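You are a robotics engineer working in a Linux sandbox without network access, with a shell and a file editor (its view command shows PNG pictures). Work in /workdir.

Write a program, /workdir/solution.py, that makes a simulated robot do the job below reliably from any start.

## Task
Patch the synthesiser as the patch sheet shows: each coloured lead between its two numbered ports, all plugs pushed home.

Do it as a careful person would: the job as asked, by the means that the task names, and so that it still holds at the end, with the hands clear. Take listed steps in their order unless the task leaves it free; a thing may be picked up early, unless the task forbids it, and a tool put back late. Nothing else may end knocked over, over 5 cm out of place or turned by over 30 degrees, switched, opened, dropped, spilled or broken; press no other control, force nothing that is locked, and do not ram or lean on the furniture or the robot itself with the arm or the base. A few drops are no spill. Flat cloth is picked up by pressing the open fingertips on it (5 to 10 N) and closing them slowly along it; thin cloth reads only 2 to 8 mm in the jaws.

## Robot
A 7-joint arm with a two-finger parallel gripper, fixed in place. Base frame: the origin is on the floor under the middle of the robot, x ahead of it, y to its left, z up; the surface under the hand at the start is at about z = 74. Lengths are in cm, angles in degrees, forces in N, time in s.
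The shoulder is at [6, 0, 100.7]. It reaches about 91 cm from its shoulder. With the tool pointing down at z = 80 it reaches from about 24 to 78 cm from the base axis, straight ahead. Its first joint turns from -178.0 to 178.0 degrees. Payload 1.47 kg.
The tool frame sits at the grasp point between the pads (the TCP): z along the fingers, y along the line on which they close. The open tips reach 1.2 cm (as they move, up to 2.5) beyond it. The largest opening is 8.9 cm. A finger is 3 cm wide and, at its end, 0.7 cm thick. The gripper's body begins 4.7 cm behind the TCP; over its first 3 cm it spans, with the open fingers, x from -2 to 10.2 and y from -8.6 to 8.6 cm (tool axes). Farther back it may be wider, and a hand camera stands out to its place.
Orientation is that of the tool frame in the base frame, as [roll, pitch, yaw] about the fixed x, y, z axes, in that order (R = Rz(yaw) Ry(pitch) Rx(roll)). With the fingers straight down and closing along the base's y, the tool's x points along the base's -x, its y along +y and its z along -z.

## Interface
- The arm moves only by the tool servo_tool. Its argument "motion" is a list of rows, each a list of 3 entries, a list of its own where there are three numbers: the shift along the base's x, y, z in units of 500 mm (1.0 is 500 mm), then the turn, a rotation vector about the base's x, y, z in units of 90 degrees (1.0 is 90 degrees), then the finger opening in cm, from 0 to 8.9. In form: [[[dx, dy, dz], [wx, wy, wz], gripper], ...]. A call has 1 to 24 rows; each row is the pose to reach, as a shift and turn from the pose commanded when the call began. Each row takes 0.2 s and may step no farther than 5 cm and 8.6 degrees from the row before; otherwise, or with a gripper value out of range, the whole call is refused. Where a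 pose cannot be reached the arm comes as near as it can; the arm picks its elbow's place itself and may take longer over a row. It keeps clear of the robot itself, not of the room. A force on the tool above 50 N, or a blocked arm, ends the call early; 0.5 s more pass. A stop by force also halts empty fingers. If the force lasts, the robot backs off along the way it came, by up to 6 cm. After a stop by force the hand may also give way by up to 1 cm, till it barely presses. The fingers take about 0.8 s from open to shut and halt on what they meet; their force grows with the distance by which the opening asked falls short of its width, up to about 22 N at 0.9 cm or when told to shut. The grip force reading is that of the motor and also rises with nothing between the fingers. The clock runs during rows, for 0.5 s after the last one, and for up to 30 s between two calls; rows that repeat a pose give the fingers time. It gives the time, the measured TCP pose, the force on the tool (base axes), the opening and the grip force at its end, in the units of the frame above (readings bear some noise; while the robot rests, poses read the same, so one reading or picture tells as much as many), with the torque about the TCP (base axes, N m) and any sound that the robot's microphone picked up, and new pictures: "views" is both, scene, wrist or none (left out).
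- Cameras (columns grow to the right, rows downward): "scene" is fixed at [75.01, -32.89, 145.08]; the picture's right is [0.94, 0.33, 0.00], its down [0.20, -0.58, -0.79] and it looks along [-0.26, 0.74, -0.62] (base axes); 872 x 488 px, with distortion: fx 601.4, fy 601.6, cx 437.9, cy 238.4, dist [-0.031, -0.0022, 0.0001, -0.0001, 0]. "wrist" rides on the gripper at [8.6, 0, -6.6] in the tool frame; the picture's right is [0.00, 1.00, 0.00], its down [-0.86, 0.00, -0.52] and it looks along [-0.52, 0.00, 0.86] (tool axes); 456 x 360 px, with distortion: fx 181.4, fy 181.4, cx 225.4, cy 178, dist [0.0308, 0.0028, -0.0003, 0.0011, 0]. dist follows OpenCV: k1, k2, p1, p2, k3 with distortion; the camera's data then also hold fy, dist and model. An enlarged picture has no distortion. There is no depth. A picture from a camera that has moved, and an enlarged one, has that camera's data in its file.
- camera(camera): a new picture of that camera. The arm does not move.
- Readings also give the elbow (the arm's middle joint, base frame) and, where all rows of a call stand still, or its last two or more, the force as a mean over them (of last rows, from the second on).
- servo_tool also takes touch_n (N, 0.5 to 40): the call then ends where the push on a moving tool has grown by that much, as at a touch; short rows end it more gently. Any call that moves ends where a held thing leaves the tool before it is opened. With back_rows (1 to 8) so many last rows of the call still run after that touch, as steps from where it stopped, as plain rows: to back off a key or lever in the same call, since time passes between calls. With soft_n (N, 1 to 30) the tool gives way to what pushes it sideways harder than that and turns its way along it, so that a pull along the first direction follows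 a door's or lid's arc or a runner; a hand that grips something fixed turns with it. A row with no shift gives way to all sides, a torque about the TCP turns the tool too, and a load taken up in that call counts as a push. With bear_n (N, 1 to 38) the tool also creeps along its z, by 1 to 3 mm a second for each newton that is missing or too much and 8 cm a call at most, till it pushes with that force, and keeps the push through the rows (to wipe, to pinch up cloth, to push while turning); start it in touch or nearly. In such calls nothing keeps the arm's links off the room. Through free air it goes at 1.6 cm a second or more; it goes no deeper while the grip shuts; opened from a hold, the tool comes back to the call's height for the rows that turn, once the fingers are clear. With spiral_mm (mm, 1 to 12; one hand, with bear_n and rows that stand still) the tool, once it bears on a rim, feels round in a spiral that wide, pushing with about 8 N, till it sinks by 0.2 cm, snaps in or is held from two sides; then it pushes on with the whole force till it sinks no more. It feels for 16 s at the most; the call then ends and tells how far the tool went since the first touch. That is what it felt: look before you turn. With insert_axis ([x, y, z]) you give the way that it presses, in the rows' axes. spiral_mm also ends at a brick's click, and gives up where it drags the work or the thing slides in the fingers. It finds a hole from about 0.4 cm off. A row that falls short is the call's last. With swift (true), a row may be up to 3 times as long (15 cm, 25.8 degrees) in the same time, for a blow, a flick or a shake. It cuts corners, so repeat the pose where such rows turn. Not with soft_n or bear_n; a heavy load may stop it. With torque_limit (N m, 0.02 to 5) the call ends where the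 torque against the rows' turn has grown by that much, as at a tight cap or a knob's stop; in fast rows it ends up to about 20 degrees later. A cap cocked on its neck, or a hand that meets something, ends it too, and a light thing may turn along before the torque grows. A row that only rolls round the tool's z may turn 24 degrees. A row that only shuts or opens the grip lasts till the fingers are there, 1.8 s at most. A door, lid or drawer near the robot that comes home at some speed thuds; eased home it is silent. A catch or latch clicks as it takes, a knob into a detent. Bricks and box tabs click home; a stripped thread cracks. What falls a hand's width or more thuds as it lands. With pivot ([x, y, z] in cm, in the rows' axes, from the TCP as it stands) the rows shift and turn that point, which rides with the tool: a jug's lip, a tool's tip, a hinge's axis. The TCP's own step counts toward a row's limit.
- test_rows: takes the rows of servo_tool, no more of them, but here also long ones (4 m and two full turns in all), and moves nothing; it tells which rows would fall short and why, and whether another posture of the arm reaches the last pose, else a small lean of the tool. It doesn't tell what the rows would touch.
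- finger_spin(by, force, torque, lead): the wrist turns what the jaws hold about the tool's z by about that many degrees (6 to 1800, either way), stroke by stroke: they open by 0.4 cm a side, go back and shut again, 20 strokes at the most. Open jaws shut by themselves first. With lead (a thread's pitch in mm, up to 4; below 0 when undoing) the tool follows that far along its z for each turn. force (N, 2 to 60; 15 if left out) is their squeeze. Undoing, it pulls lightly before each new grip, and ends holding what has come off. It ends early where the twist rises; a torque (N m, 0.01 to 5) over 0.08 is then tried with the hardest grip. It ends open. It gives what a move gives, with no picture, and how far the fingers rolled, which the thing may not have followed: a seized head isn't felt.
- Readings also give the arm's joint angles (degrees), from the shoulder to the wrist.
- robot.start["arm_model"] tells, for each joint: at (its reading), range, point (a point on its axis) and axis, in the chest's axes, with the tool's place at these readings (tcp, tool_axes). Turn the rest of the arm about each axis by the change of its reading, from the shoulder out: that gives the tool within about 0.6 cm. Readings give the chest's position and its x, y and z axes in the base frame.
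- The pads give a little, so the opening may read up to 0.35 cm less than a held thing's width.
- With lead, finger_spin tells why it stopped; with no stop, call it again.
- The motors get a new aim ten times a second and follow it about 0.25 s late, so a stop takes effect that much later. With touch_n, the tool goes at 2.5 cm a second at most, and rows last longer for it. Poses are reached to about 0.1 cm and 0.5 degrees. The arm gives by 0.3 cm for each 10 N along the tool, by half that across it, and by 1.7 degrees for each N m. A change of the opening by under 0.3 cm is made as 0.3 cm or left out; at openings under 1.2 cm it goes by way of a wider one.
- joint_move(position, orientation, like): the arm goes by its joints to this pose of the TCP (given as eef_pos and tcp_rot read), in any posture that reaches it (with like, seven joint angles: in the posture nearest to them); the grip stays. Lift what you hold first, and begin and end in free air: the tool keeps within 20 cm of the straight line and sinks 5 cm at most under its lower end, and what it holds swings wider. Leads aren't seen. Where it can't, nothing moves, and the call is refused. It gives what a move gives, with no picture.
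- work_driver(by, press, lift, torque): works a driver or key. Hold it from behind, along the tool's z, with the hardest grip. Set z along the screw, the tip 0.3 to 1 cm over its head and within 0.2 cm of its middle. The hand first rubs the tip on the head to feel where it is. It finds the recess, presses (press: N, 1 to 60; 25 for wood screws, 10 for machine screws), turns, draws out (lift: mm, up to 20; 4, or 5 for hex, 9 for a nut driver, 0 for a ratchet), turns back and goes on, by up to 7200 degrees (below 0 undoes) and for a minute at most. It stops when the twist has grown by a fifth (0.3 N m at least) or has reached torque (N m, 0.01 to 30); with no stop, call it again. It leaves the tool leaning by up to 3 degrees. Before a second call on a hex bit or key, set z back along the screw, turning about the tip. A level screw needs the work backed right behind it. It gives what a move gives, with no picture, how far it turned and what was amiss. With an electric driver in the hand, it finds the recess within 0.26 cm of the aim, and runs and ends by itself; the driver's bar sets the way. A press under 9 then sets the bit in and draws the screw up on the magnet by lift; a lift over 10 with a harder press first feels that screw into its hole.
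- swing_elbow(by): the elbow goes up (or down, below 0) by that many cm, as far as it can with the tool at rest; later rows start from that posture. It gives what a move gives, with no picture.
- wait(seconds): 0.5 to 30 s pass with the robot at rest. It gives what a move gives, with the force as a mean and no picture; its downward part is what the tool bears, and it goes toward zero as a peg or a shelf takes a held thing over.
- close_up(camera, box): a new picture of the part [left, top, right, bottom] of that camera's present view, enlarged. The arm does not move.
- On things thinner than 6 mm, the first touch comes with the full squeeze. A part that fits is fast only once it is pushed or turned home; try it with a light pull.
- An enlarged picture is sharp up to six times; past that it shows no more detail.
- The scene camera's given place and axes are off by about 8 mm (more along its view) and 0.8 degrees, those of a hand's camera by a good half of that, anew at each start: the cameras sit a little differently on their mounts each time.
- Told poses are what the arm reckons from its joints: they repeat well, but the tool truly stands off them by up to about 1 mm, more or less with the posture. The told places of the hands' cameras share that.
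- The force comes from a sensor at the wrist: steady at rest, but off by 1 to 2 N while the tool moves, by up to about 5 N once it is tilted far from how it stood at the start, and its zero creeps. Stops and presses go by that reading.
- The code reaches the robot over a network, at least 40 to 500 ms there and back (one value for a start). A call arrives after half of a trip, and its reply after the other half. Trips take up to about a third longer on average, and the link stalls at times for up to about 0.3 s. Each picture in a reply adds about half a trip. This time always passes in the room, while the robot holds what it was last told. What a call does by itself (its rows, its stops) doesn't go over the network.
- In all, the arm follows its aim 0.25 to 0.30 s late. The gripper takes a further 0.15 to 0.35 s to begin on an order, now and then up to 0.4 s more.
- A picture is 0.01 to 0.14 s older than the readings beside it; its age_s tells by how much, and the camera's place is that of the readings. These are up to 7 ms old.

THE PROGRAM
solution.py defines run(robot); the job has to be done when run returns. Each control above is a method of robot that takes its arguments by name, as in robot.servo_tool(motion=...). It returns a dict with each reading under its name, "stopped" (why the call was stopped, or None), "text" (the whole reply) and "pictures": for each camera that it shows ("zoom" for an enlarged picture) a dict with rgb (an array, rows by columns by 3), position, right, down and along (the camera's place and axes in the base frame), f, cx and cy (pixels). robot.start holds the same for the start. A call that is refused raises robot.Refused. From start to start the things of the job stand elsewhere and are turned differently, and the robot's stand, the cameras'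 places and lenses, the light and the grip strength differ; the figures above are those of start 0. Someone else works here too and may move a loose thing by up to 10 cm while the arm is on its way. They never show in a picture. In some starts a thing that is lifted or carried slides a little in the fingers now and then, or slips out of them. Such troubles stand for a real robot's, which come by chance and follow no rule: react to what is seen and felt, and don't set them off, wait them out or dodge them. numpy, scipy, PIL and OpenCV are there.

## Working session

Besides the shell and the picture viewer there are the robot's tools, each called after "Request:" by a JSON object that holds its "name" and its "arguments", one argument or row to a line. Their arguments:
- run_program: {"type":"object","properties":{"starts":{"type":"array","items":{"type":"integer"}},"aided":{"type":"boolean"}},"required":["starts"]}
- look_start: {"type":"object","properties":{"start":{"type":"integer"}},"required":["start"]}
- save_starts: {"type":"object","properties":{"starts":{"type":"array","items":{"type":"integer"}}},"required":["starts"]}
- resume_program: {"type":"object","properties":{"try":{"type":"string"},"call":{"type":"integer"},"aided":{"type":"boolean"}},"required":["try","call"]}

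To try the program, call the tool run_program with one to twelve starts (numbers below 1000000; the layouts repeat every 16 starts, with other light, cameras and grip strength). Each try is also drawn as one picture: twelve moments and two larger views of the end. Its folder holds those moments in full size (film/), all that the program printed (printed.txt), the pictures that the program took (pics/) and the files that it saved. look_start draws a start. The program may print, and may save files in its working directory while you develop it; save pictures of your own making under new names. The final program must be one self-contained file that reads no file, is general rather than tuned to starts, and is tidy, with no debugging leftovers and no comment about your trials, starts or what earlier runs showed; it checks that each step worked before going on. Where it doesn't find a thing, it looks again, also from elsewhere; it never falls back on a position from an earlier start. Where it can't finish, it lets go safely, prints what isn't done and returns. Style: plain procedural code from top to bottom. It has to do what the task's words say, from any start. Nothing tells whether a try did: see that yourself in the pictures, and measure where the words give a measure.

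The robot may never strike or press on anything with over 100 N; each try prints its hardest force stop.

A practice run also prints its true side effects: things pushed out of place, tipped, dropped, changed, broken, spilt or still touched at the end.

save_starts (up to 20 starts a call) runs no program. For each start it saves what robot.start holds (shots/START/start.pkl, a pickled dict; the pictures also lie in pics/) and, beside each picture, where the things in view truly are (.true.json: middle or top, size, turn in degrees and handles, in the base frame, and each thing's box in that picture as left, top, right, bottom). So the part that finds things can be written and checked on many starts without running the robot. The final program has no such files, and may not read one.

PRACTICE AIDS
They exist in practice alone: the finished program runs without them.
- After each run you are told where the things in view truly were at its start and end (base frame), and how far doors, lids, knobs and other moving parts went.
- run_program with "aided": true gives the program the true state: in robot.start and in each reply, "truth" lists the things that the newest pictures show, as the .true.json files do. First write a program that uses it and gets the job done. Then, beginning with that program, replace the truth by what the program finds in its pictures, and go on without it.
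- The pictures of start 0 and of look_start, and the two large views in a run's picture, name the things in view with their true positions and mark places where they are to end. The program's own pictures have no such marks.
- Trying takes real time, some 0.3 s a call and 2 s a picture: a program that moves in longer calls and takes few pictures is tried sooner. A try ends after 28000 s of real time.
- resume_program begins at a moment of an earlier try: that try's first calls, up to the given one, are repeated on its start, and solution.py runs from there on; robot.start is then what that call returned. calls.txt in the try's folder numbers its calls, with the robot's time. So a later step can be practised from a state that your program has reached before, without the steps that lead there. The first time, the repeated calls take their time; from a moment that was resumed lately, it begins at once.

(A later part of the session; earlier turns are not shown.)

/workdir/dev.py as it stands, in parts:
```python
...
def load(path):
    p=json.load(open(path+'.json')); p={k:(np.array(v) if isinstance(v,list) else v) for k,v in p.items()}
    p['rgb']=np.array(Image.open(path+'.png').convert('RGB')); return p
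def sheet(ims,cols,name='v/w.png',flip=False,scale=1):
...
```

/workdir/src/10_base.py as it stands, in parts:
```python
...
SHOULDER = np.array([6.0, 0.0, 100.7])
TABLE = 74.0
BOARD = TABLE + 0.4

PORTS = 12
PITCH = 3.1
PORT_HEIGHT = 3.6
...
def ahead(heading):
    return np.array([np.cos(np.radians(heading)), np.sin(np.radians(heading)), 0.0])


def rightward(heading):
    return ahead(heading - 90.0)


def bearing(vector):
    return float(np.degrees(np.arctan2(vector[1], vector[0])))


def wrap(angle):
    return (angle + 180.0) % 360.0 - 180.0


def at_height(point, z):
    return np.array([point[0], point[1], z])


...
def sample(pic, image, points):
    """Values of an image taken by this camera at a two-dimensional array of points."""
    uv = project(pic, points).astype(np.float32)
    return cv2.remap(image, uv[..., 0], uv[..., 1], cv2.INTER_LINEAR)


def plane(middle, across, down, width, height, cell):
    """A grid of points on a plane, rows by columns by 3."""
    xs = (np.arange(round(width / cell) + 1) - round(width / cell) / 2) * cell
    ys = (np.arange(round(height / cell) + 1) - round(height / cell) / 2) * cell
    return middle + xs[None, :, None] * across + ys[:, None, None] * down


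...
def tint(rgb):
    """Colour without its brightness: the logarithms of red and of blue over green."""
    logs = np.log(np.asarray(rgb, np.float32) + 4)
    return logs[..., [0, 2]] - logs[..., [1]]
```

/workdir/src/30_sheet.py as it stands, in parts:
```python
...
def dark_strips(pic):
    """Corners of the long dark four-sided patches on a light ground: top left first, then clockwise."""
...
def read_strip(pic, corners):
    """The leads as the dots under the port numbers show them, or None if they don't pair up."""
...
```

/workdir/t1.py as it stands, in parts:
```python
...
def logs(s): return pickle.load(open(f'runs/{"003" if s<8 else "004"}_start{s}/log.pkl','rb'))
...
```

View /workdir/v/w.png

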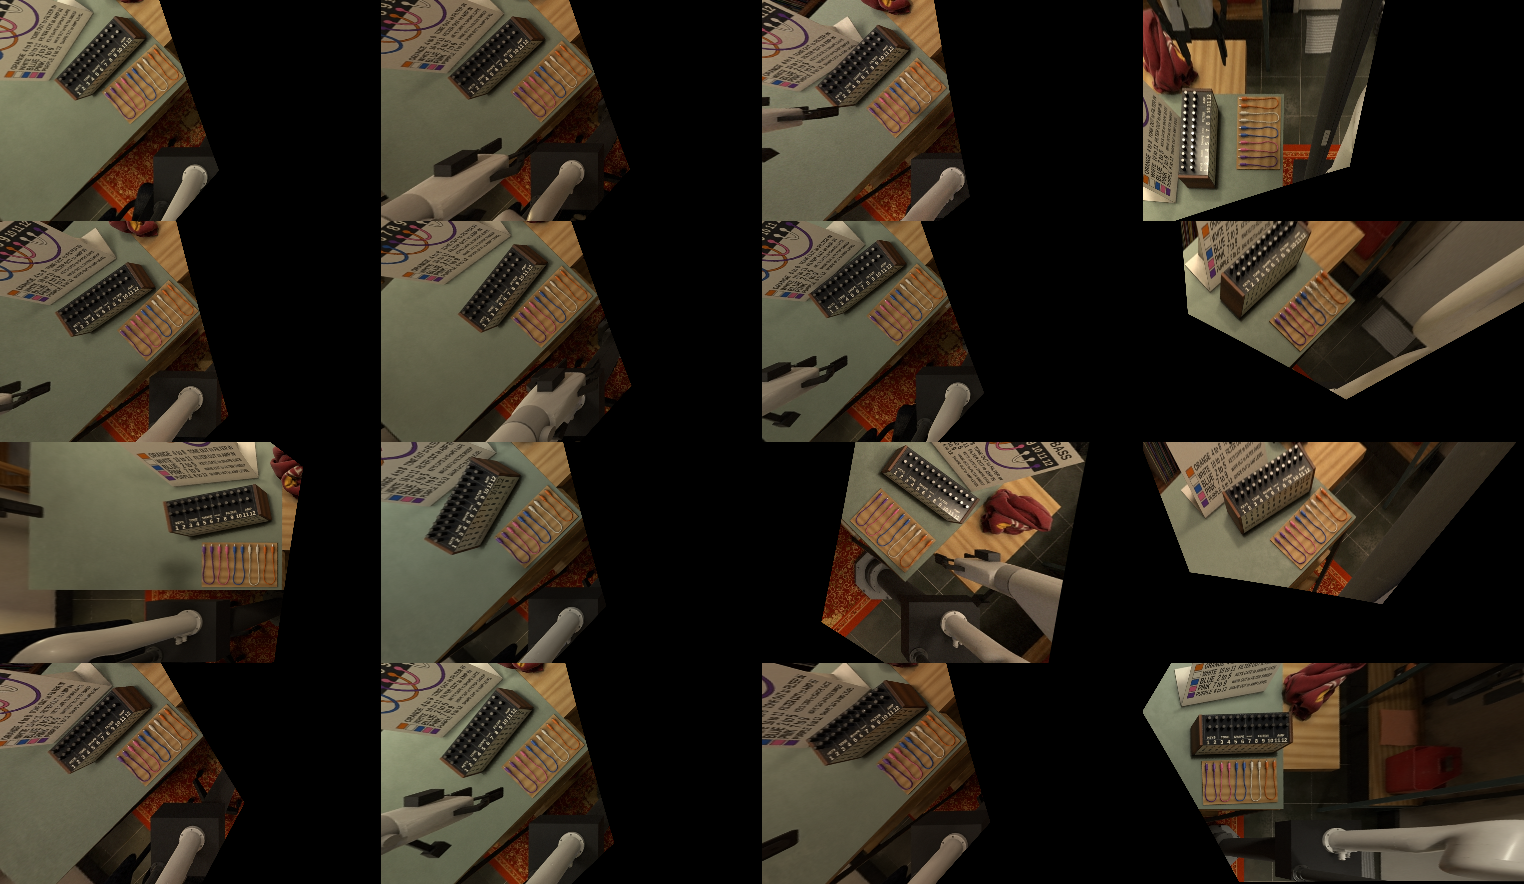

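```bash
cd /workdir; cat > src/25_board.py <<'EOF'
# ---------------------------------------------------------------- the board with the leads

def search_board(pic):
    """The middle and heading of a tan oblong streaked with thin leads, or None."""
    cell = 0.25
    grid = plane(at_height(SHOULDER, BOARD), rightward(90.0), -ahead(90.0), 180.0, 180.0, cell)
    shade = tint(sample(pic, pic["rgb"], grid))
    tan = (np.abs(shade - TAN) < [0.13, 0.22]).all(2).astype(np.uint8)
    whole = cv2.morphologyEx(tan, cv2.MORPH_CLOSE, cv2.getStructuringElement(cv2.MORPH_ELLIPSE, (9, 9)))
    cool = cv2.morphologyEx(shade[..., 1], cv2.MORPH_TOPHAT, np.ones((7, 7), np.uint8)) > 0.25
    whole, streaks, grid = (cv2.resize(np.float32(m), None, fx=0.25, fy=0.25, interpolation=cv2.INTER_AREA)
                            for m in (whole, whole & cool, grid))
    offsets = plane(np.zeros(3), rightward(90.0), -ahead(90.0), 56.0, 56.0, 4 * cell)
    best = (0.7, None)
    for heading in np.arange(0.0, 180.0, 4.0):
        beyond = np.maximum(np.abs(offsets @ rightward(heading)) - BOARD_SIZE[0] / 2,
                            np.abs(offsets @ ahead(heading)) - BOARD_SIZE[1] / 2)
        inside, border = (np.float32(m / m.sum()) for m in (beyond < 0, (beyond > 0.5) & (beyond < 3.0)))
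        score = cv2.filter2D(whole, -1, inside - border) + np.minimum(4 * cv2.filter2D(streaks, -1, inside), 0.4) - 0.2
        j, i = np.unravel_index(score.argmax(), score.shape)
        if score[j, i] > best[0]:
            away = (grid[j, i] - SHOULDER) @ ahead(heading) > 0
            best = (score[j, i], (grid[j, i].astype(float), heading if away else heading - 180.0))
    print(round(best[0], 2), end=" ")  #DEV
    return best[1]


EOF
python3 - <<'EOF'
s=open('/workdir/src/10_base.py').read()
s=s.replace("BOARD = TABLE + 0.4\n","BOARD = TABLE + 0.4\nBOARD_SIZE = (39.0, 20.5)\nTAN = np.array([0.33, -0.55])\n")
open('/workdir/src/10_base.py','w').write(s)
EOF
cat > t7.py <<'EOF'
import dev,pickle,json,numpy as np,t1
for f in ('10_base','25_board'): exec(open(f'src/{f}.py').read())
for s in range(16):
    st=pickle.load(open(f'shots/{s}/start.pkl','rb'))
    th=json.load(open(f'shots/{s}/pics/000_scene.true.json'))['things']
    pl=np.array([t['centre'] for t in th if 'plug' in t['name']]); c=pl.mean(0); h=bearing(pl[0]-pl[-1])+90
    for p in (st['pictures']['scene'],st['pictures']['wrist'],t1.logs(s)[2]['pictures']['wrist']):
        b=search_board(p)
        print(None if b is None else (round((b[0]-c)@ahead(h),1),round((b[0]-c)@rightward(h),1),round(wrap(b[1]-h))),end=' | ')
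    p=st['pictures']['scene']
    print(np.median(tint(sample(p,p['rgb'],plane(c-6*ahead(h),rightward(h),ahead(h),30,10,0.2))).reshape(-1,2),0).round(2))
EOF
python3 t7.py 2>&1 | sed 's/np.float64//g'
```

```text
1.01 ((-9.5), (3.4), 3) | 0.7 None | 0.7 None | [ 0.29 -0.52]
0.83 ((-5.5), (3.6), -1) | 0.8 ((-8.4), (2.1), -1) | 0.7 None | [ 0.35 -0.55]
1.07 ((-9.1), (-2.4), 0) | 1.07 ((-7.6), (-1.0), 0) | 0.76 ((-6.9), (-0.3), 0) | [ 0.32 -0.48]
0.97 ((-9.6), (-1.2), -2) | 0.88 ((-7.6), (-0.2), 2) | 0.71 ((-3.6), (-2.2), 10) | [ 0.3  -0.51]
0.78 ((-8.4), (2.2), -1) | 0.92 ((-7.7), (0.1), -1) | 0.7 None | [ 0.32 -0.52]
0.81 ((-14.0), (2.1), -1) | 0.74 ((-16.1), (2.9), -29) | 0.7 None | [ 0.32 -0.54]
0.81 ((-8.4), (3.7), -1) | 0.9 ((-8.5), (-0.6), -1) | 0.7 None | [ 0.3  -0.51]
0.7 None | 0.82 ((-9.1), (1.4), 11) | 0.71 ((-4.1), (2.1), -13) | [ 0.33 -0.51]
0.91 ((-7.8), (-1.1), 0) | 0.71 ((-5.8), (-4.1), 4) | 0.7 ((-3.8), (-1.1), 12) | [ 0.32 -0.55]
0.81 ((-11.2), (-0.6), -5) | 0.99 ((-7.7), (1.5), -1) | 0.73 ((-3.5), (0.1), 11) | [ 0.26 -0.47]
1.01 ((-7.8), (-0.0), -1) | 1.05 ((-7.8), (-0.0), -1) | 0.73 ((-5.7), (-0.7), -1) | [ 0.34 -0.52]
0.76 ((-6.9), (-0.7), -1) | 0.92 ((-8.4), (0.7), -1) | 0.7 None | [ 0.33 -0.48]
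0.9 ((-7.8), (3.3), -1) | 1.04 ((-7.8), (0.5), -1) | 0.7 None | [ 0.33 -0.49]
1.01 ((-8.7), (0.5), -2) | 1.0 ((-7.3), (0.5), -2) | 0.7 None | [ 0.27 -0.5 ]
0.86 ((-13.4), (-1.3), -1) | 0.8 ((-7.7), (-1.3), -1) | 0.7 None | [ 0.35 -0.52]
1.06 ((-7.0), (0.5), 2) | 0.7 None | 0.7 None | [ 0.29 -0.51]
```

```bash
cd /workdir; cat > t7b.py <<'EOF'
import dev,pickle,json,numpy as np,t1
for f in ('10_base','25_board'): exec(open(f'src/{f}.py').read())
ims=[]
for s in (1,5,7,11):
    pic=pickle.load(open(f'shots/{s}/start.pkl','rb'))['pictures']['scene']
    grid = plane(np.array([45,20,74.4]), rightward(90.0), -ahead(90.0), 90.0, 90.0, 0.25)
    rgb=sample(pic, pic["rgb"], grid); shade = tint(rgb)
    tan = (np.abs(shade - TAN) < [0.13, 0.22]).all(2).astype(np.uint8)
    cool = cv2.morphologyEx(shade[..., 1], cv2.MORPH_TOPHAT, np.ones((7, 7), np.uint8))
    ims+=[rgb,tan*255,np.uint8(np.clip(cool*400,0,255)),np.uint8(np.clip(shade[...,0]*400,0,255))]
dev.sheet(ims,4)
EOF
python3 t7b.py
```

```text
(no output)
```

View /workdir/v/w.png

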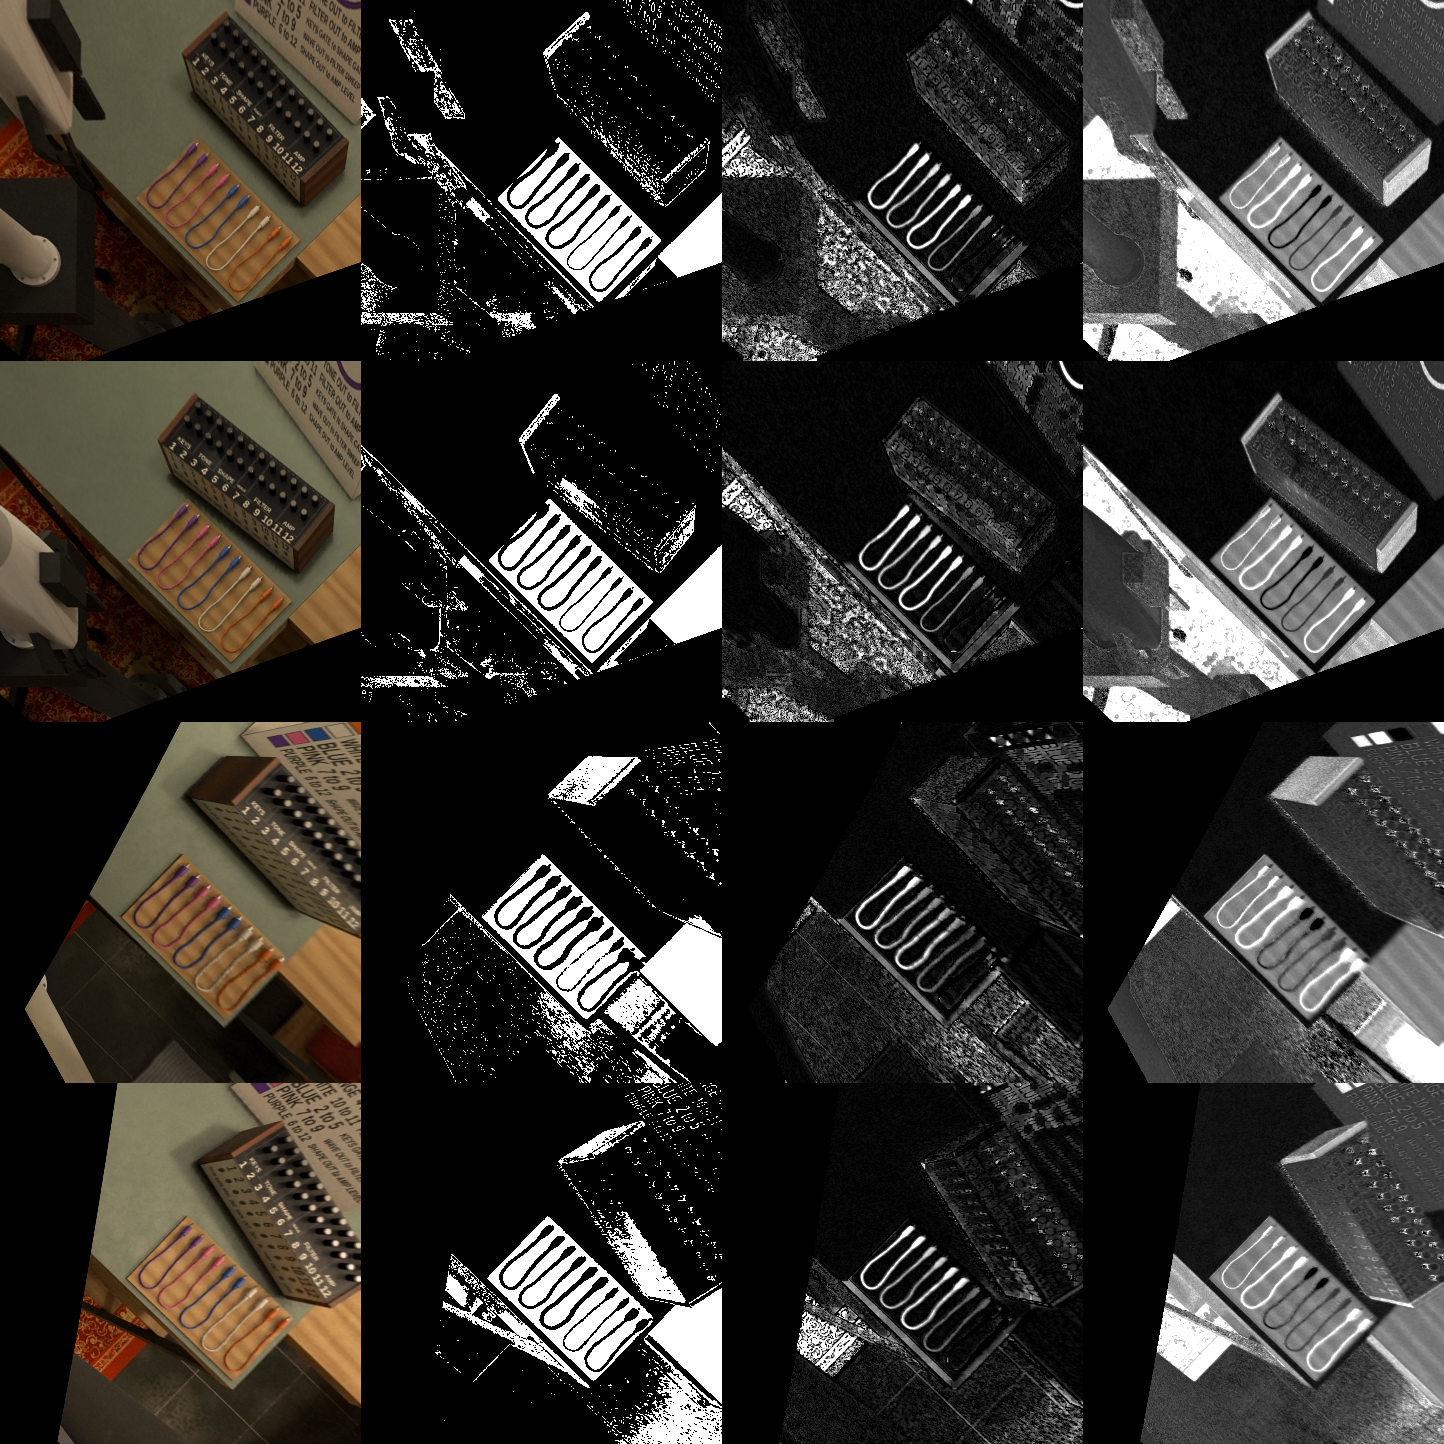

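```bash
cd /workdir; cat > src/25_board.py <<'EOF'
# ---------------------------------------------------------------- the board with the leads

def search_board(pic):
    """The middle and heading of a tan oblong streaked with thin leads, or None."""
    grid = plane(at_height(SHOULDER, BOARD), rightward(90.0), -ahead(90.0), 180.0, 180.0, 0.25)
    rgb = sample(pic, pic["rgb"], grid)
    shade, lit = tint(rgb), rgb.max(2) > 0.35 * np.percentile(pic["rgb"].max(2), 90)
    tan = lit & (np.abs(shade - TAN) < [0.15, 0.23]).all(2)
    streaks = lit & (cv2.morphologyEx(shade[..., 1], cv2.MORPH_TOPHAT, np.ones((7, 7), np.uint8)) > 0.3)
    tan, streaks, grid = (cv2.resize(np.float32(m), None, fx=0.25, fy=0.25, interpolation=cv2.INTER_AREA)
                          for m in (tan, streaks, grid))
    offsets = plane(np.zeros(3), rightward(90.0), -ahead(90.0), 52.0, 52.0, 1.0)
    best = (0.3, None)
    for heading in np.arange(0.0, 180.0, 3.0):
        beyond = np.maximum(np.abs(offsets @ rightward(heading)) - BOARD_SIZE[0] / 2,
                            np.abs(offsets @ ahead(heading)) - BOARD_SIZE[1] / 2)
        inside, border = (np.float32(m / m.sum()) for m in (beyond < 0, (beyond > 0.3) & (beyond < 2.3)))
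        score = cv2.filter2D(tan, -1, inside - border) * np.minimum(25 * cv2.filter2D(streaks, -1, inside), 1)
        j, i = np.unravel_index(score.argmax(), score.shape)
        if score[j, i] > best[0]:
            away = (grid[j, i] - SHOULDER) @ ahead(heading) > 0
            best = (score[j, i], (grid[j, i].astype(float), heading if away else heading - 180.0))
    print(round(best[0], 2), end=" ")  #DEV
    return best[1]


EOF
python3 t7.py 2>&1 | sed 's/np.float64//g'
```

```text
0.59 ((-9.6), (0.6), 1) | 0.41 ((-7.4), (-8.1), -89) | 0.45 ((-5.5), (-1.1), 4) | [ 0.29 -0.52]
0.48 ((-6.2), (0.0), -3) | 0.54 ((-8.4), (-0.7), 3) | 0.44 ((-6.2), (-1.4), 0) | [ 0.35 -0.55]
0.59 ((-9.1), (-1.0), -2) | 0.58 ((-7.6), (0.4), -2) | 0.45 ((-4.1), (-0.3), 1) | [ 0.32 -0.48]
0.54 ((-9.6), (-1.2), 0) | 0.55 ((-6.6), (-0.2), 0) | 0.45 ((-1.6), (-2.2), 9) | [ 0.3  -0.51]
0.53 ((-8.4), (-0.6), -3) | 0.52 ((-7.7), (0.1), -3) | 0.45 ((-6.2), (-1.3), 0) | [ 0.32 -0.52]
0.51 ((-8.4), (-0.7), 3) | 0.51 ((-8.4), (0.7), 3) | 0.46 ((21.3), (31.8), 45) | [ 0.32 -0.54]
0.54 ((-8.5), (0.9), 3) | 0.57 ((-7.8), (-1.3), -3) | 0.44 ((-6.3), (-1.3), 0) | [ 0.3  -0.51]
0.49 ((-11.9), (-1.4), -3) | 0.6 ((-9.1), (0.0), 3) | 0.45 ((-5.5), (-0.7), 0) | [ 0.33 -0.51]
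0.49 ((-8.8), (-0.1), 0) | 0.4 ((-5.8), (-7.1), 3) | 0.45 ((-1.8), (-1.1), 9) | [ 0.32 -0.55]
0.46 ((-7.0), (-0.6), -3) | 0.54 ((-7.0), (0.8), -3) | 0.46 ((-2.8), (-0.6), 6) | [ 0.26 -0.47]
0.52 ((-7.8), (-0.0), -5) | 0.59 ((-7.8), (-0.0), 1) | 0.45 ((-5.0), (0.0), 4) | [ 0.34 -0.52]
0.49 ((-6.9), (-0.7), 3) | 0.52 ((-8.4), (-0.7), -3) | 0.42 ((-6.2), (-1.4), 0) | [ 0.33 -0.48]
0.45 ((-11.4), (-0.2), 0) | 0.51 ((-8.6), (-1.6), 3) | 0.4 ((-5.7), (-1.6), 0) | [ 0.33 -0.49]
0.52 ((-8.7), (-0.9), 2) | 0.51 ((-7.3), (-0.9), 5) | 0.45 ((-5.1), (-1.6), -1) | [ 0.27 -0.5 ]
0.47 ((-13.4), (-1.3), 0) | 0.53 ((-7.7), (-1.3), 3) | 0.44 ((-6.3), (-1.3), 0) | [ 0.35 -0.52]
0.57 ((-7.0), (0.5), 1) | 0.45 ((8.7), (40.1), 79) | 0.43 ((-6.9), (-1.5), 1) | [ 0.29 -0.51]
```

```bash
cd /workdir; python3 - <<'EOF'
s=open('src/25_board.py').read()
s=s.replace('''        score = cv2.filter2D(tan, -1, inside - border) * np.minimum(25 * cv2.filter2D(streaks, -1, inside), 1)
''','''        score = cv2.filter2D(tan, -1, inside - border) * np.minimum(45 * cv2.filter2D(streaks * tan, -1, inside), 1)
''').replace("best = (0.3, None)","best = (0.0, None)")
s=s.replace('''        j, i = np.unr''','''        S2.append(score); G2[:]=[grid]  #DEV
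        j, i = np.unr''')
open('/tmp/b.py','w').write(s)
EOF
cat > t7c.py <<'EOF'
import dev,pickle,json,numpy as np,t1
exec(open(f'src/10_base.py').read()); exec(open('/tmp/b.py').read())
for s in range(16):
    st=pickle.load(open(f'shots/{s}/start.pkl','rb'))
    th=json.load(open(f'shots/{s}/pics/000_scene.true.json'))['things']
    pl=np.array([t['centre'] for t in th if 'plug' in t['name']]); c=pl.mean(0); h=bearing(pl[0]-pl[-1])+90
    for p in (st['pictures']['scene'],st['pictures']['wrist'],t1.logs(s)[2]['pictures']['wrist']):
        S2=[];G2=[]
        b=search_board(p)
        far=np.linalg.norm(G2[0]-(c-8*ahead(h)),axis=2)>12
        print('false %.2f'%np.max(S2,0)[far].max(),None if b is None else (round((b[0]-c)@ahead(h)),round((b[0]-c)@rightward(h)),round(wrap(b[1]-h))),end=' | ')
    print()
EOF
python3 t7c.py
```

```text
0.59 false 0.35 (-10, 1, 1) | 0.02 false 0.02 (-16, -9, -92) | 0.45 false 0.33 (-6, -1, 4) | 
0.48 false 0.33 (-6, 0, -3) | 0.54 false 0.32 (-8, -1, 3) | 0.44 false 0.27 (-6, -1, 0) | 
0.59 false 0.29 (-9, -1, -2) | 0.58 false 0.35 (-8, 0, -2) | 0.45 false 0.37 (-4, 0, 1) | 
0.54 false 0.33 (-10, -1, 0) | 0.55 false 0.30 (-7, 0, 0) | 0.45 false 0.29 (-2, -2, 9) | 
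0.53 false 0.34 (-8, -1, -3) | 0.52 false 0.31 (-8, 0, -3) | 0.45 false 0.32 (-6, -1, 0) | 
0.51 false 0.30 (-8, -1, 3) | 0.51 false 0.36 (-8, 1, 3) | 0.41 false 0.41 (-7, -2, 0) | 
0.54 false 0.35 (-8, 1, 3) | 0.57 false 0.32 (-8, -1, -3) | 0.44 false 0.28 (-6, -1, 0) | 
0.48 false 0.24 (-11, -2, -3) | 0.6 false 0.28 (-9, 0, 3) | 0.45 false 0.29 (-6, -1, 0) | 
0.49 false 0.30 (-9, 0, 0) | 0.4 false 0.36 (-6, -7, 3) | 0.45 false 0.27 (-2, -1, 9) | 
0.46 false 0.26 (-7, -1, -3) | 0.47 false 0.24 (-8, 0, 3) | 0.46 false 0.30 (-3, -1, 6) | 
0.52 false 0.34 (-8, 0, -5) | 0.59 false 0.30 (-8, 0, 1) | 0.45 false 0.29 (-5, 0, 4) | 
0.49 false 0.34 (-7, -1, 3) | 0.37 false 0.24 (-9, 0, -3) | 0.42 false 0.31 (-6, -1, 0) | 
0.45 false 0.31 (-11, 0, 0) | 0.31 false 0.26 (-8, -1, -3) | 0.4 false 0.27 (-6, -2, 0) | 
0.52 false 0.29 (-9, -1, 2) | 0.51 false 0.34 (-7, -1, 5) | 0.45 false 0.31 (-5, -2, -1) | 
0.47 false 0.34 (-13, -1, 0) | 0.53 false 0.34 (-8, -1, 3) | 0.44 false 0.35 (-6, -1, 0) | 
0.57 false 0.34 (-7, 1, 1) | 0.17 false 0.14 (-2, 8, 121) | 0.43 false 0.30 (-7, -1, 1) | 
```

```bash
cd /workdir; grep -v '#DEV' /tmp/b.py | sed 's/best = (0.0, None)/best = (0.33, None)/' > src/25_board.py
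cat > src/50_leads.py <<'EOF'
# ---------------------------------------------------------------- seeing leads and plugs

def chroma(tints, white):
    """The shares of red, green and blue in a tint, once the cast of the light is taken out."""
    rgb = np.insert(np.exp(np.asarray(tints) - white), 1, 1.0, axis=-1)
    return rgb / rgb.sum(-1, keepdims=True)


def with_shares(job, pic, distance):
    """The picture, with how much each of its pixels looks like each lead."""
    rgb = cv2.GaussianBlur(pic["rgb"].astype(np.float32), (0, 0), 0.7)
    shade = tint(rgb)
    tints = [lead.tint for lead in job.leads] + [job.white + ground for ground in GROUNDS]
    apart = ((chroma(shade, job.white)[:, :, None] - chroma(tints, job.white)) ** 2).sum(3)
    shares = np.exp((apart.min(2, keepdims=True) - apart) / 0.004)
    shares /= shares.sum(2, keepdims=True)
    pale = [k for k, lead in enumerate(job.leads) if np.linalg.norm(lead.tint - job.white) < 0.2]
    for k in pale:
        grey = np.log(rgb.mean(2) + 4)
        size = min(int(1.8 * pic["f"] / distance), 100) * 2 + 1
        lighter = grey - cv2.medianBlur(np.uint8(grey * 40), size) / 40
        redder = shade[..., 0] - job.white[0] - GROUNDS[-1][0] / 2
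        shares[..., k] = (shares[..., k] + shares[..., -1]) * np.clip(0.5 + (lighter - 0.17) / 0.15 + np.minimum(redder / 0.05, 0.3), 0, 1)
    return dict(pic, shares=np.float32(shares[..., :len(job.leads)]))
EOF
python3 - <<'EOF'
s=open('/workdir/src/10_base.py').read()
s=s.replace("TAN = np.array([0.33, -0.55])\n","TAN = np.array([0.33, -0.55])\nGROUNDS = np.array([[0.21, -0.33], [-0.10, -0.04]])\n")
open('/workdir/src/10_base.py','w').write(s)
EOF
cat > t8.py <<'EOF'
import dev,pickle,json,numpy as np,t1,time
for f in ('10_base','30_sheet','50_leads'): exec(open(f'src/{f}.py').read())
def mkjob(s):
    for i in (1,0):
        p=list(t1.logs(s)[i]['pictures'].values())[0]
        rd=[x for x in (read_strip(p,k) for k in dark_strips(p)) if x]
        if rd: break
    leads=rd[len(rd)//2]
    return SimpleNamespace(leads=leads,white=leads[4].tint)
COL=np.array([[0,80,255],[255,140,0],[150,0,220],[255,90,150],[255,255,255]])
def show(v): return np.uint8(np.clip(v['shares']@COL,0,255))
if __name__=='__main__':
    job=mkjob(0)
    P=pickle.load(open('runs/007_start0/pics.pkl','rb'))
    ims=[]
    for k,d in ((58,25),(21,18),(46,18),(59,18),(93,18),(106,18),(19,15),(14,13)):
        t=time.time(); v=with_shares(job,P[k]['pic'],d); print(time.time()-t)
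        ims+=[v['rgb'],show(v)]
    dev.sheet(ims,4,flip=True,scale=0.85)
EOF
python3 t8.py
```

```text
0.07930231094360352
0.04459857940673828
0.04345893859863281
0.042587995529174805
0.049431562423706055
0.04333686828613281
0.049672603607177734
0.044089555740356445
```

View /workdir/v/w.png

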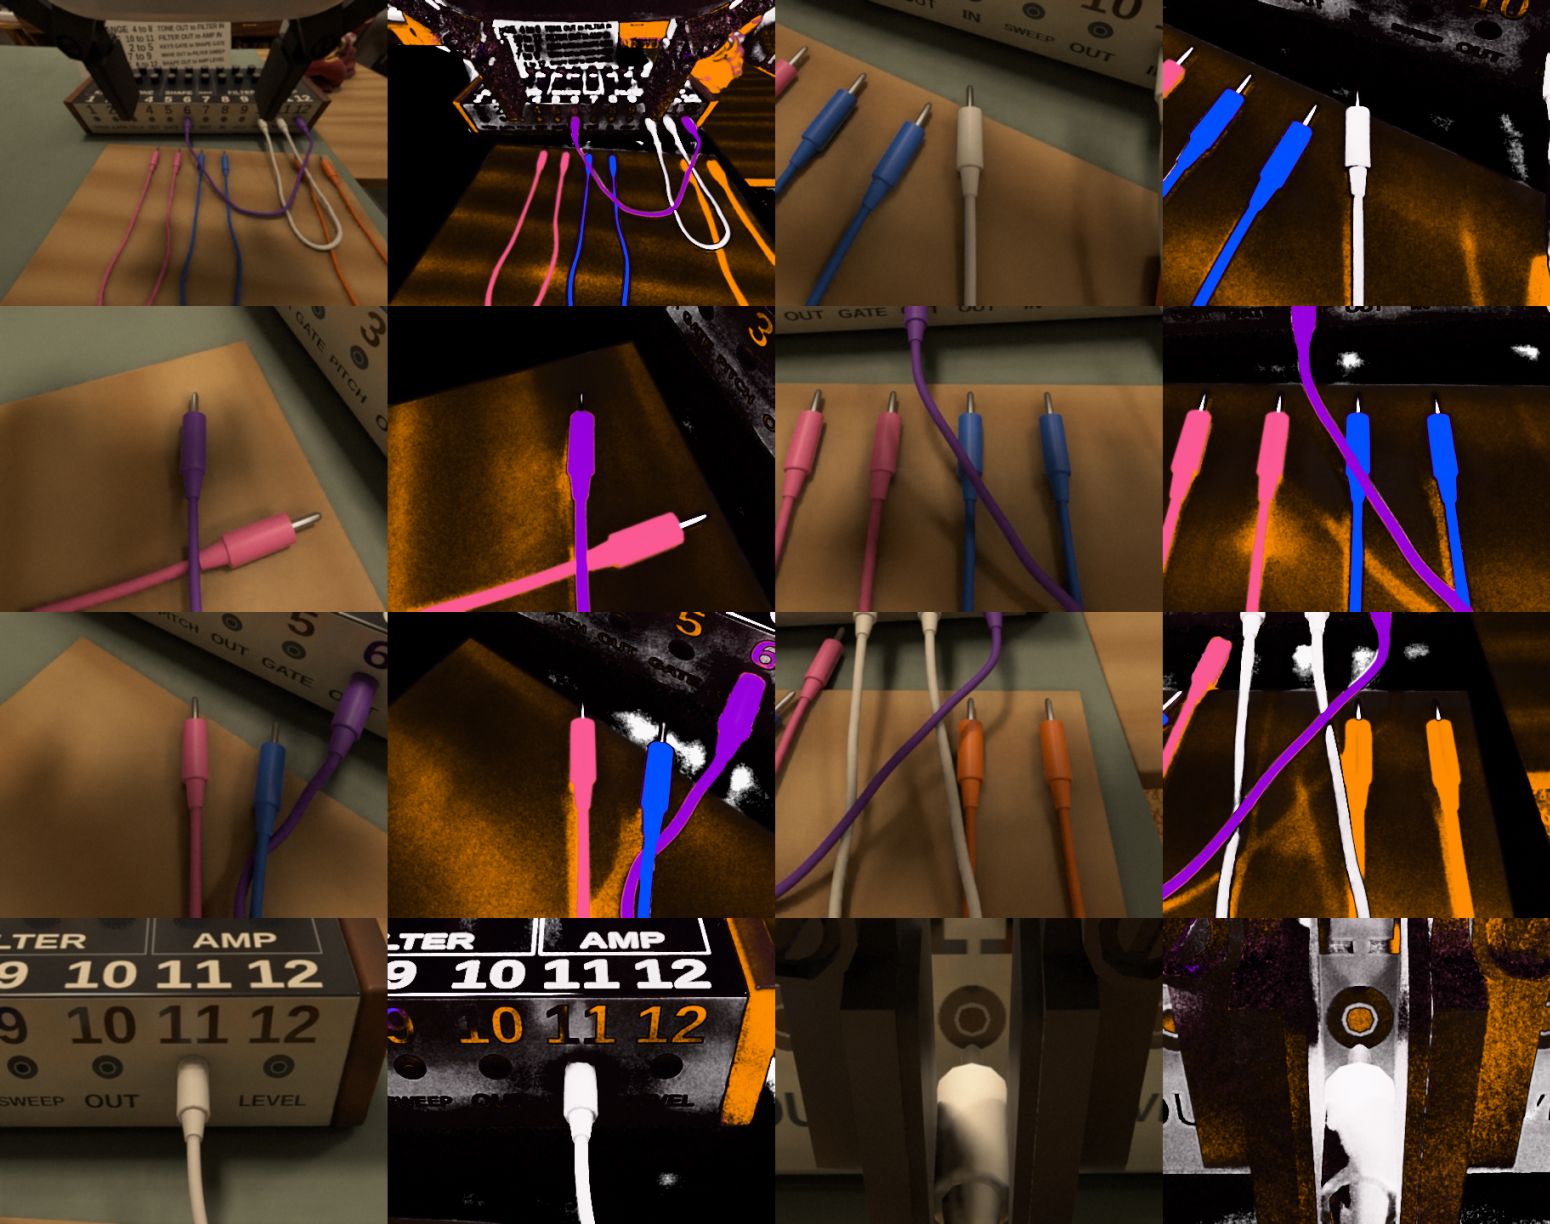

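```bash
cd /workdir; cat > t9.py <<'EOF'
from t8 import *
def scat(pts,col,im,xr,yr):
    x=((pts[:,0]-xr[0])/(xr[1]-xr[0])*380).astype(int); y=((yr[1]-pts[:,1])/(yr[1]-yr[0])*380).astype(int)
    ok=(x>=0)&(x<380)&(y>=0)&(y<380); im[y[ok],x[ok]]=col[ok]
def plot(job,pic,mask=None):
    rgb=cv2.GaussianBlur(pic['rgb'].astype(np.float32),(0,0),0.7); t=tint(rgb)-job.white; l=np.log(rgb.mean(2)+4)
    if mask is None: mask=np.ones(l.shape,bool)
    col=np.uint8(np.clip(rgb[mask]*1.8,0,255)); out=[]
    for pts,xr,yr in ((t[mask],(-0.6,1.0),(-1.6,1.0)),(np.c_[t[mask][:,0],l[mask]],(-0.6,1.0),(2.5,5.5))):
        im=np.zeros((380,380,3),np.uint8)
        for g in np.arange(-0.6,1,0.2): im[:,int((g+0.6)/1.6*380)]=(50,50,50) if abs(g)>0.01 else (0,120,0)
        for g in np.arange(-2,6,0.5):
            y=int((yr[1]-g)/(yr[1]-yr[0])*380)
            if 0<=y<380: im[y]=(50,50,50) if abs(g)>0.01 else (0,120,0)
        scat(pts,col,im,xr,yr); out.append(im)
    return out
ims=[]
job=mkjob(0); P=pickle.load(open('runs/007_start0/pics.pkl','rb'))
for k in (106,93): ims+=plot(job,P[k]['pic'])
for s in (1,5,6,10,14,15):
    p=t1.logs(s)[8]['pictures']['wrist']; m=np.zeros((360,456),bool); m[:190]=True
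    ims+=plot(mkjob(s),p,m)
dev.sheet(ims,4)
EOF
python3 t9.py
```

```text
(no output)
```

View /workdir/v/w.png

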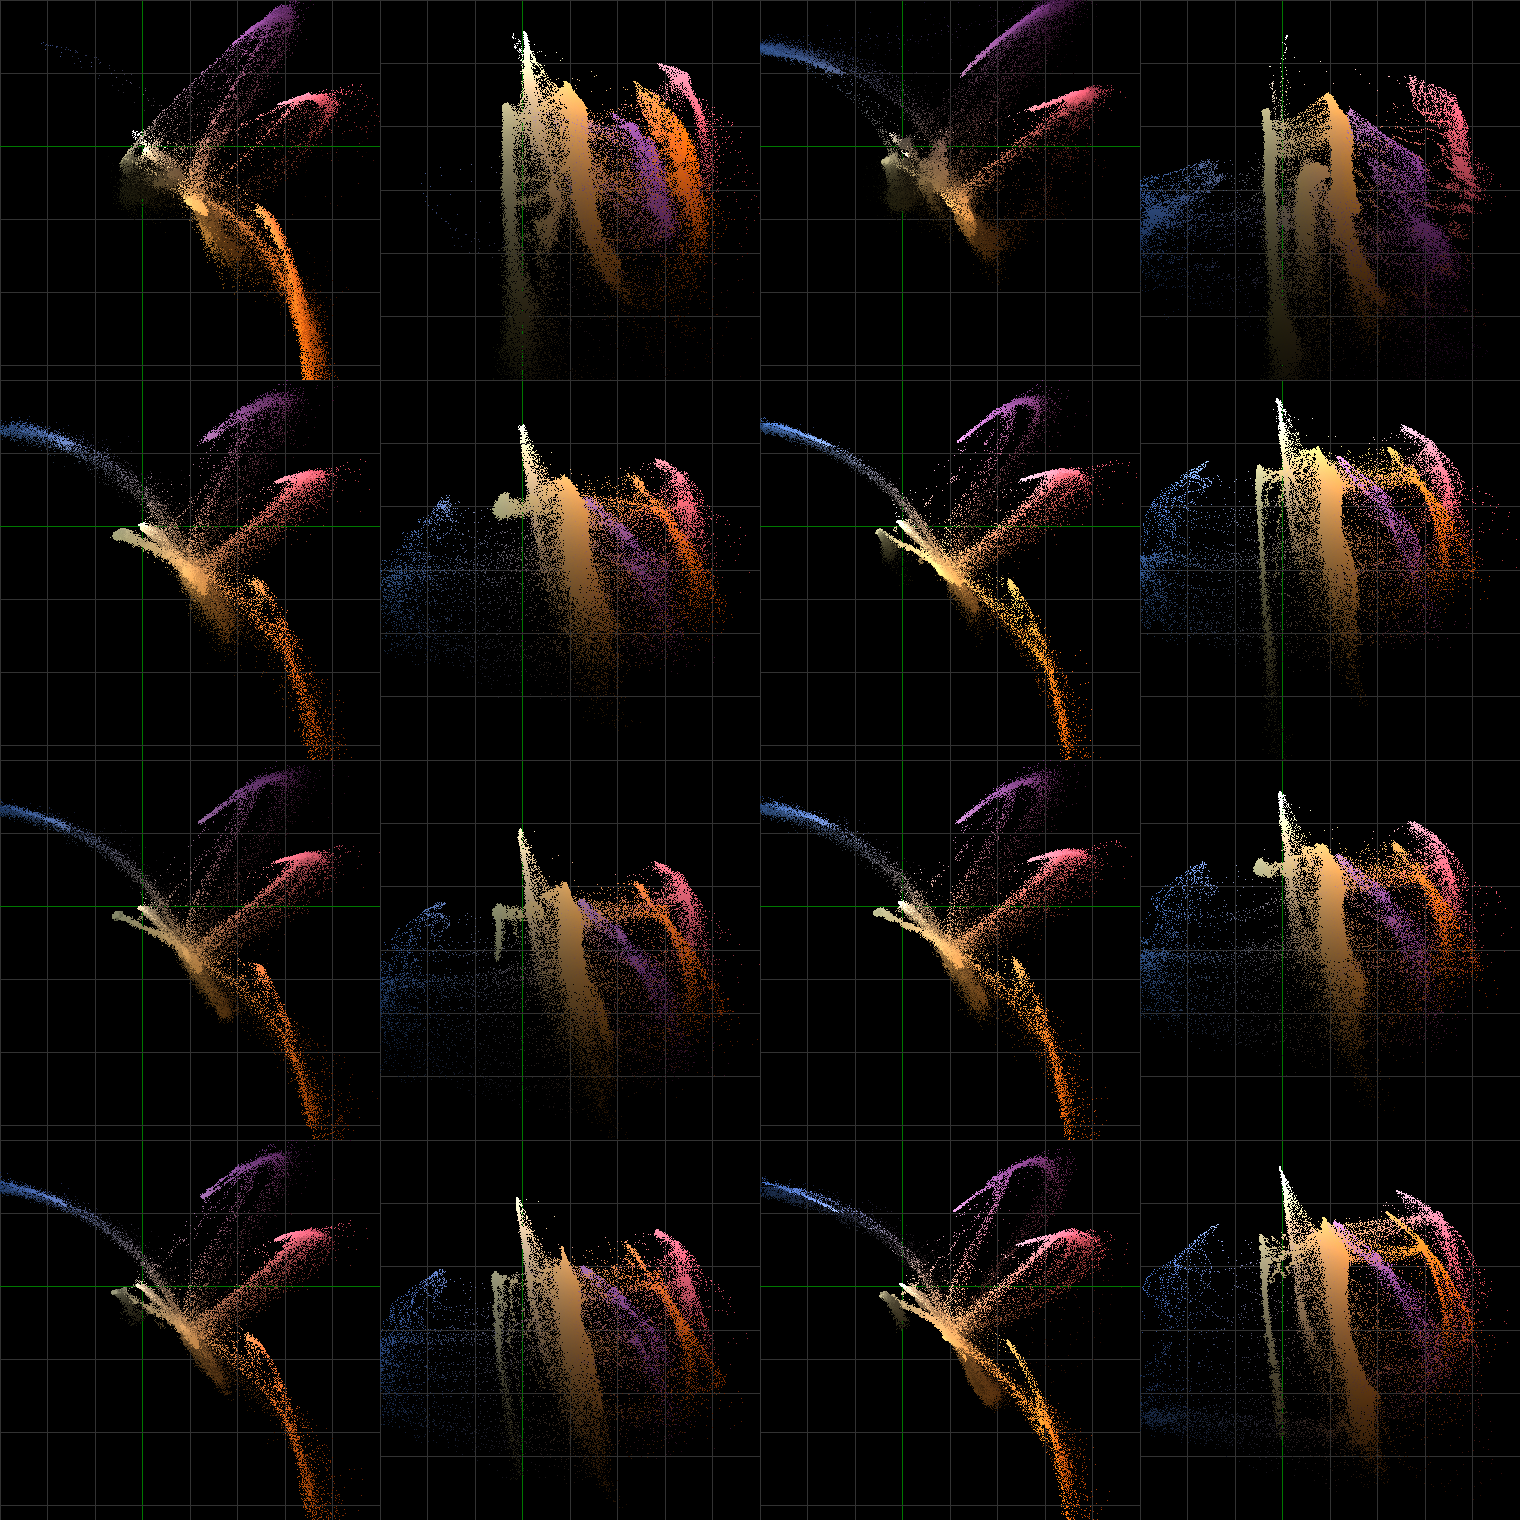

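```bash
cd /workdir; cat > src/50_leads.py <<'EOF'
# ---------------------------------------------------------------- seeing leads and plugs

def chroma(tints):
    """How the shares of red, green and blue in a tint differ from grey."""
    rgb = np.insert(np.exp(np.float32(tints)), 1, 1.0, axis=-1)
    return rgb / rgb.sum(-1, keepdims=True) - 1 / 3


def likeness(colours, first, last):
    """Grows steeply as colours near the range from one colour to another."""
    along = np.clip((colours - first) @ (last - first) / ((last - first) @ (last - first)), 0, 1)
    return (((colours - first - along[..., None] * (last - first)) ** 2).sum(-1) + 1e-4) ** -2.0


def with_shares(job, pic, distance):
    """The picture, with how much each pixel looks like each lead. The leads are about that far away."""
    rgb = cv2.GaussianBlur(pic["rgb"].astype(np.float32), (0, 0), 0.7)
    shade = tint(rgb) - job.white
    colours = chroma(shade)
    pale = [np.linalg.norm(lead.tint - job.white) < 0.2 for lead in job.leads]
    ranges = [chroma(PALE_TINTS) if is_pale else chroma(lead.tint - job.white) * [[0.7], [1.5]]
              for lead, is_pale in zip(job.leads, pale)] + [chroma(BOARD_TINTS), chroma(TABLE_TINTS)]
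    shares = np.stack([likeness(colours, *ends) for ends in ranges], -1)
    shares /= shares.sum(2, keepdims=True)
    size = min(int(1.6 * pic["f"] / distance), 100) * 2 + 1
    grey = np.log(rgb.mean(2) + 4)
    ground = cv2.medianBlur(np.uint8(grey * 40), size)
    on_board = cv2.medianBlur(np.uint8(shares[..., -2] > 0.5), size) > 0
    level = np.where(on_board, ground / 40 - 0.1, cv2.dilate(ground, np.ones((size, size), np.uint8)) / 40 + 0.15)
    for k in np.flatnonzero(pale):
        shares[..., k] *= np.clip(0.5 + (grey - level) / 0.15, 0, 1)
    return dict(pic, shares=np.float32(shares[..., :-2]))
EOF
python3 - <<'EOF'
s=open('/workdir/src/10_base.py').read()
s=s.replace("GROUNDS = np.array([[0.21, -0.33], [-0.10, -0.04]])\n","BOARD_TINTS = [[0.18, -0.28], [0.40, -0.80]]\nTABLE_TINTS = [[-0.11, -0.04], [-0.04, -0.25]]\nPALE_TINTS = [[0.0, 0.02], [0.04, -0.08]]\n")
open('/workdir/src/10_base.py','w').write(s)
EOF
python3 t8.py
```

```text
0.06394457817077637
0.05191612243652344
0.04726719856262207
0.0472414493560791
0.04529380798339844
0.045970916748046875
0.04673600196838379
0.04829216003417969
```

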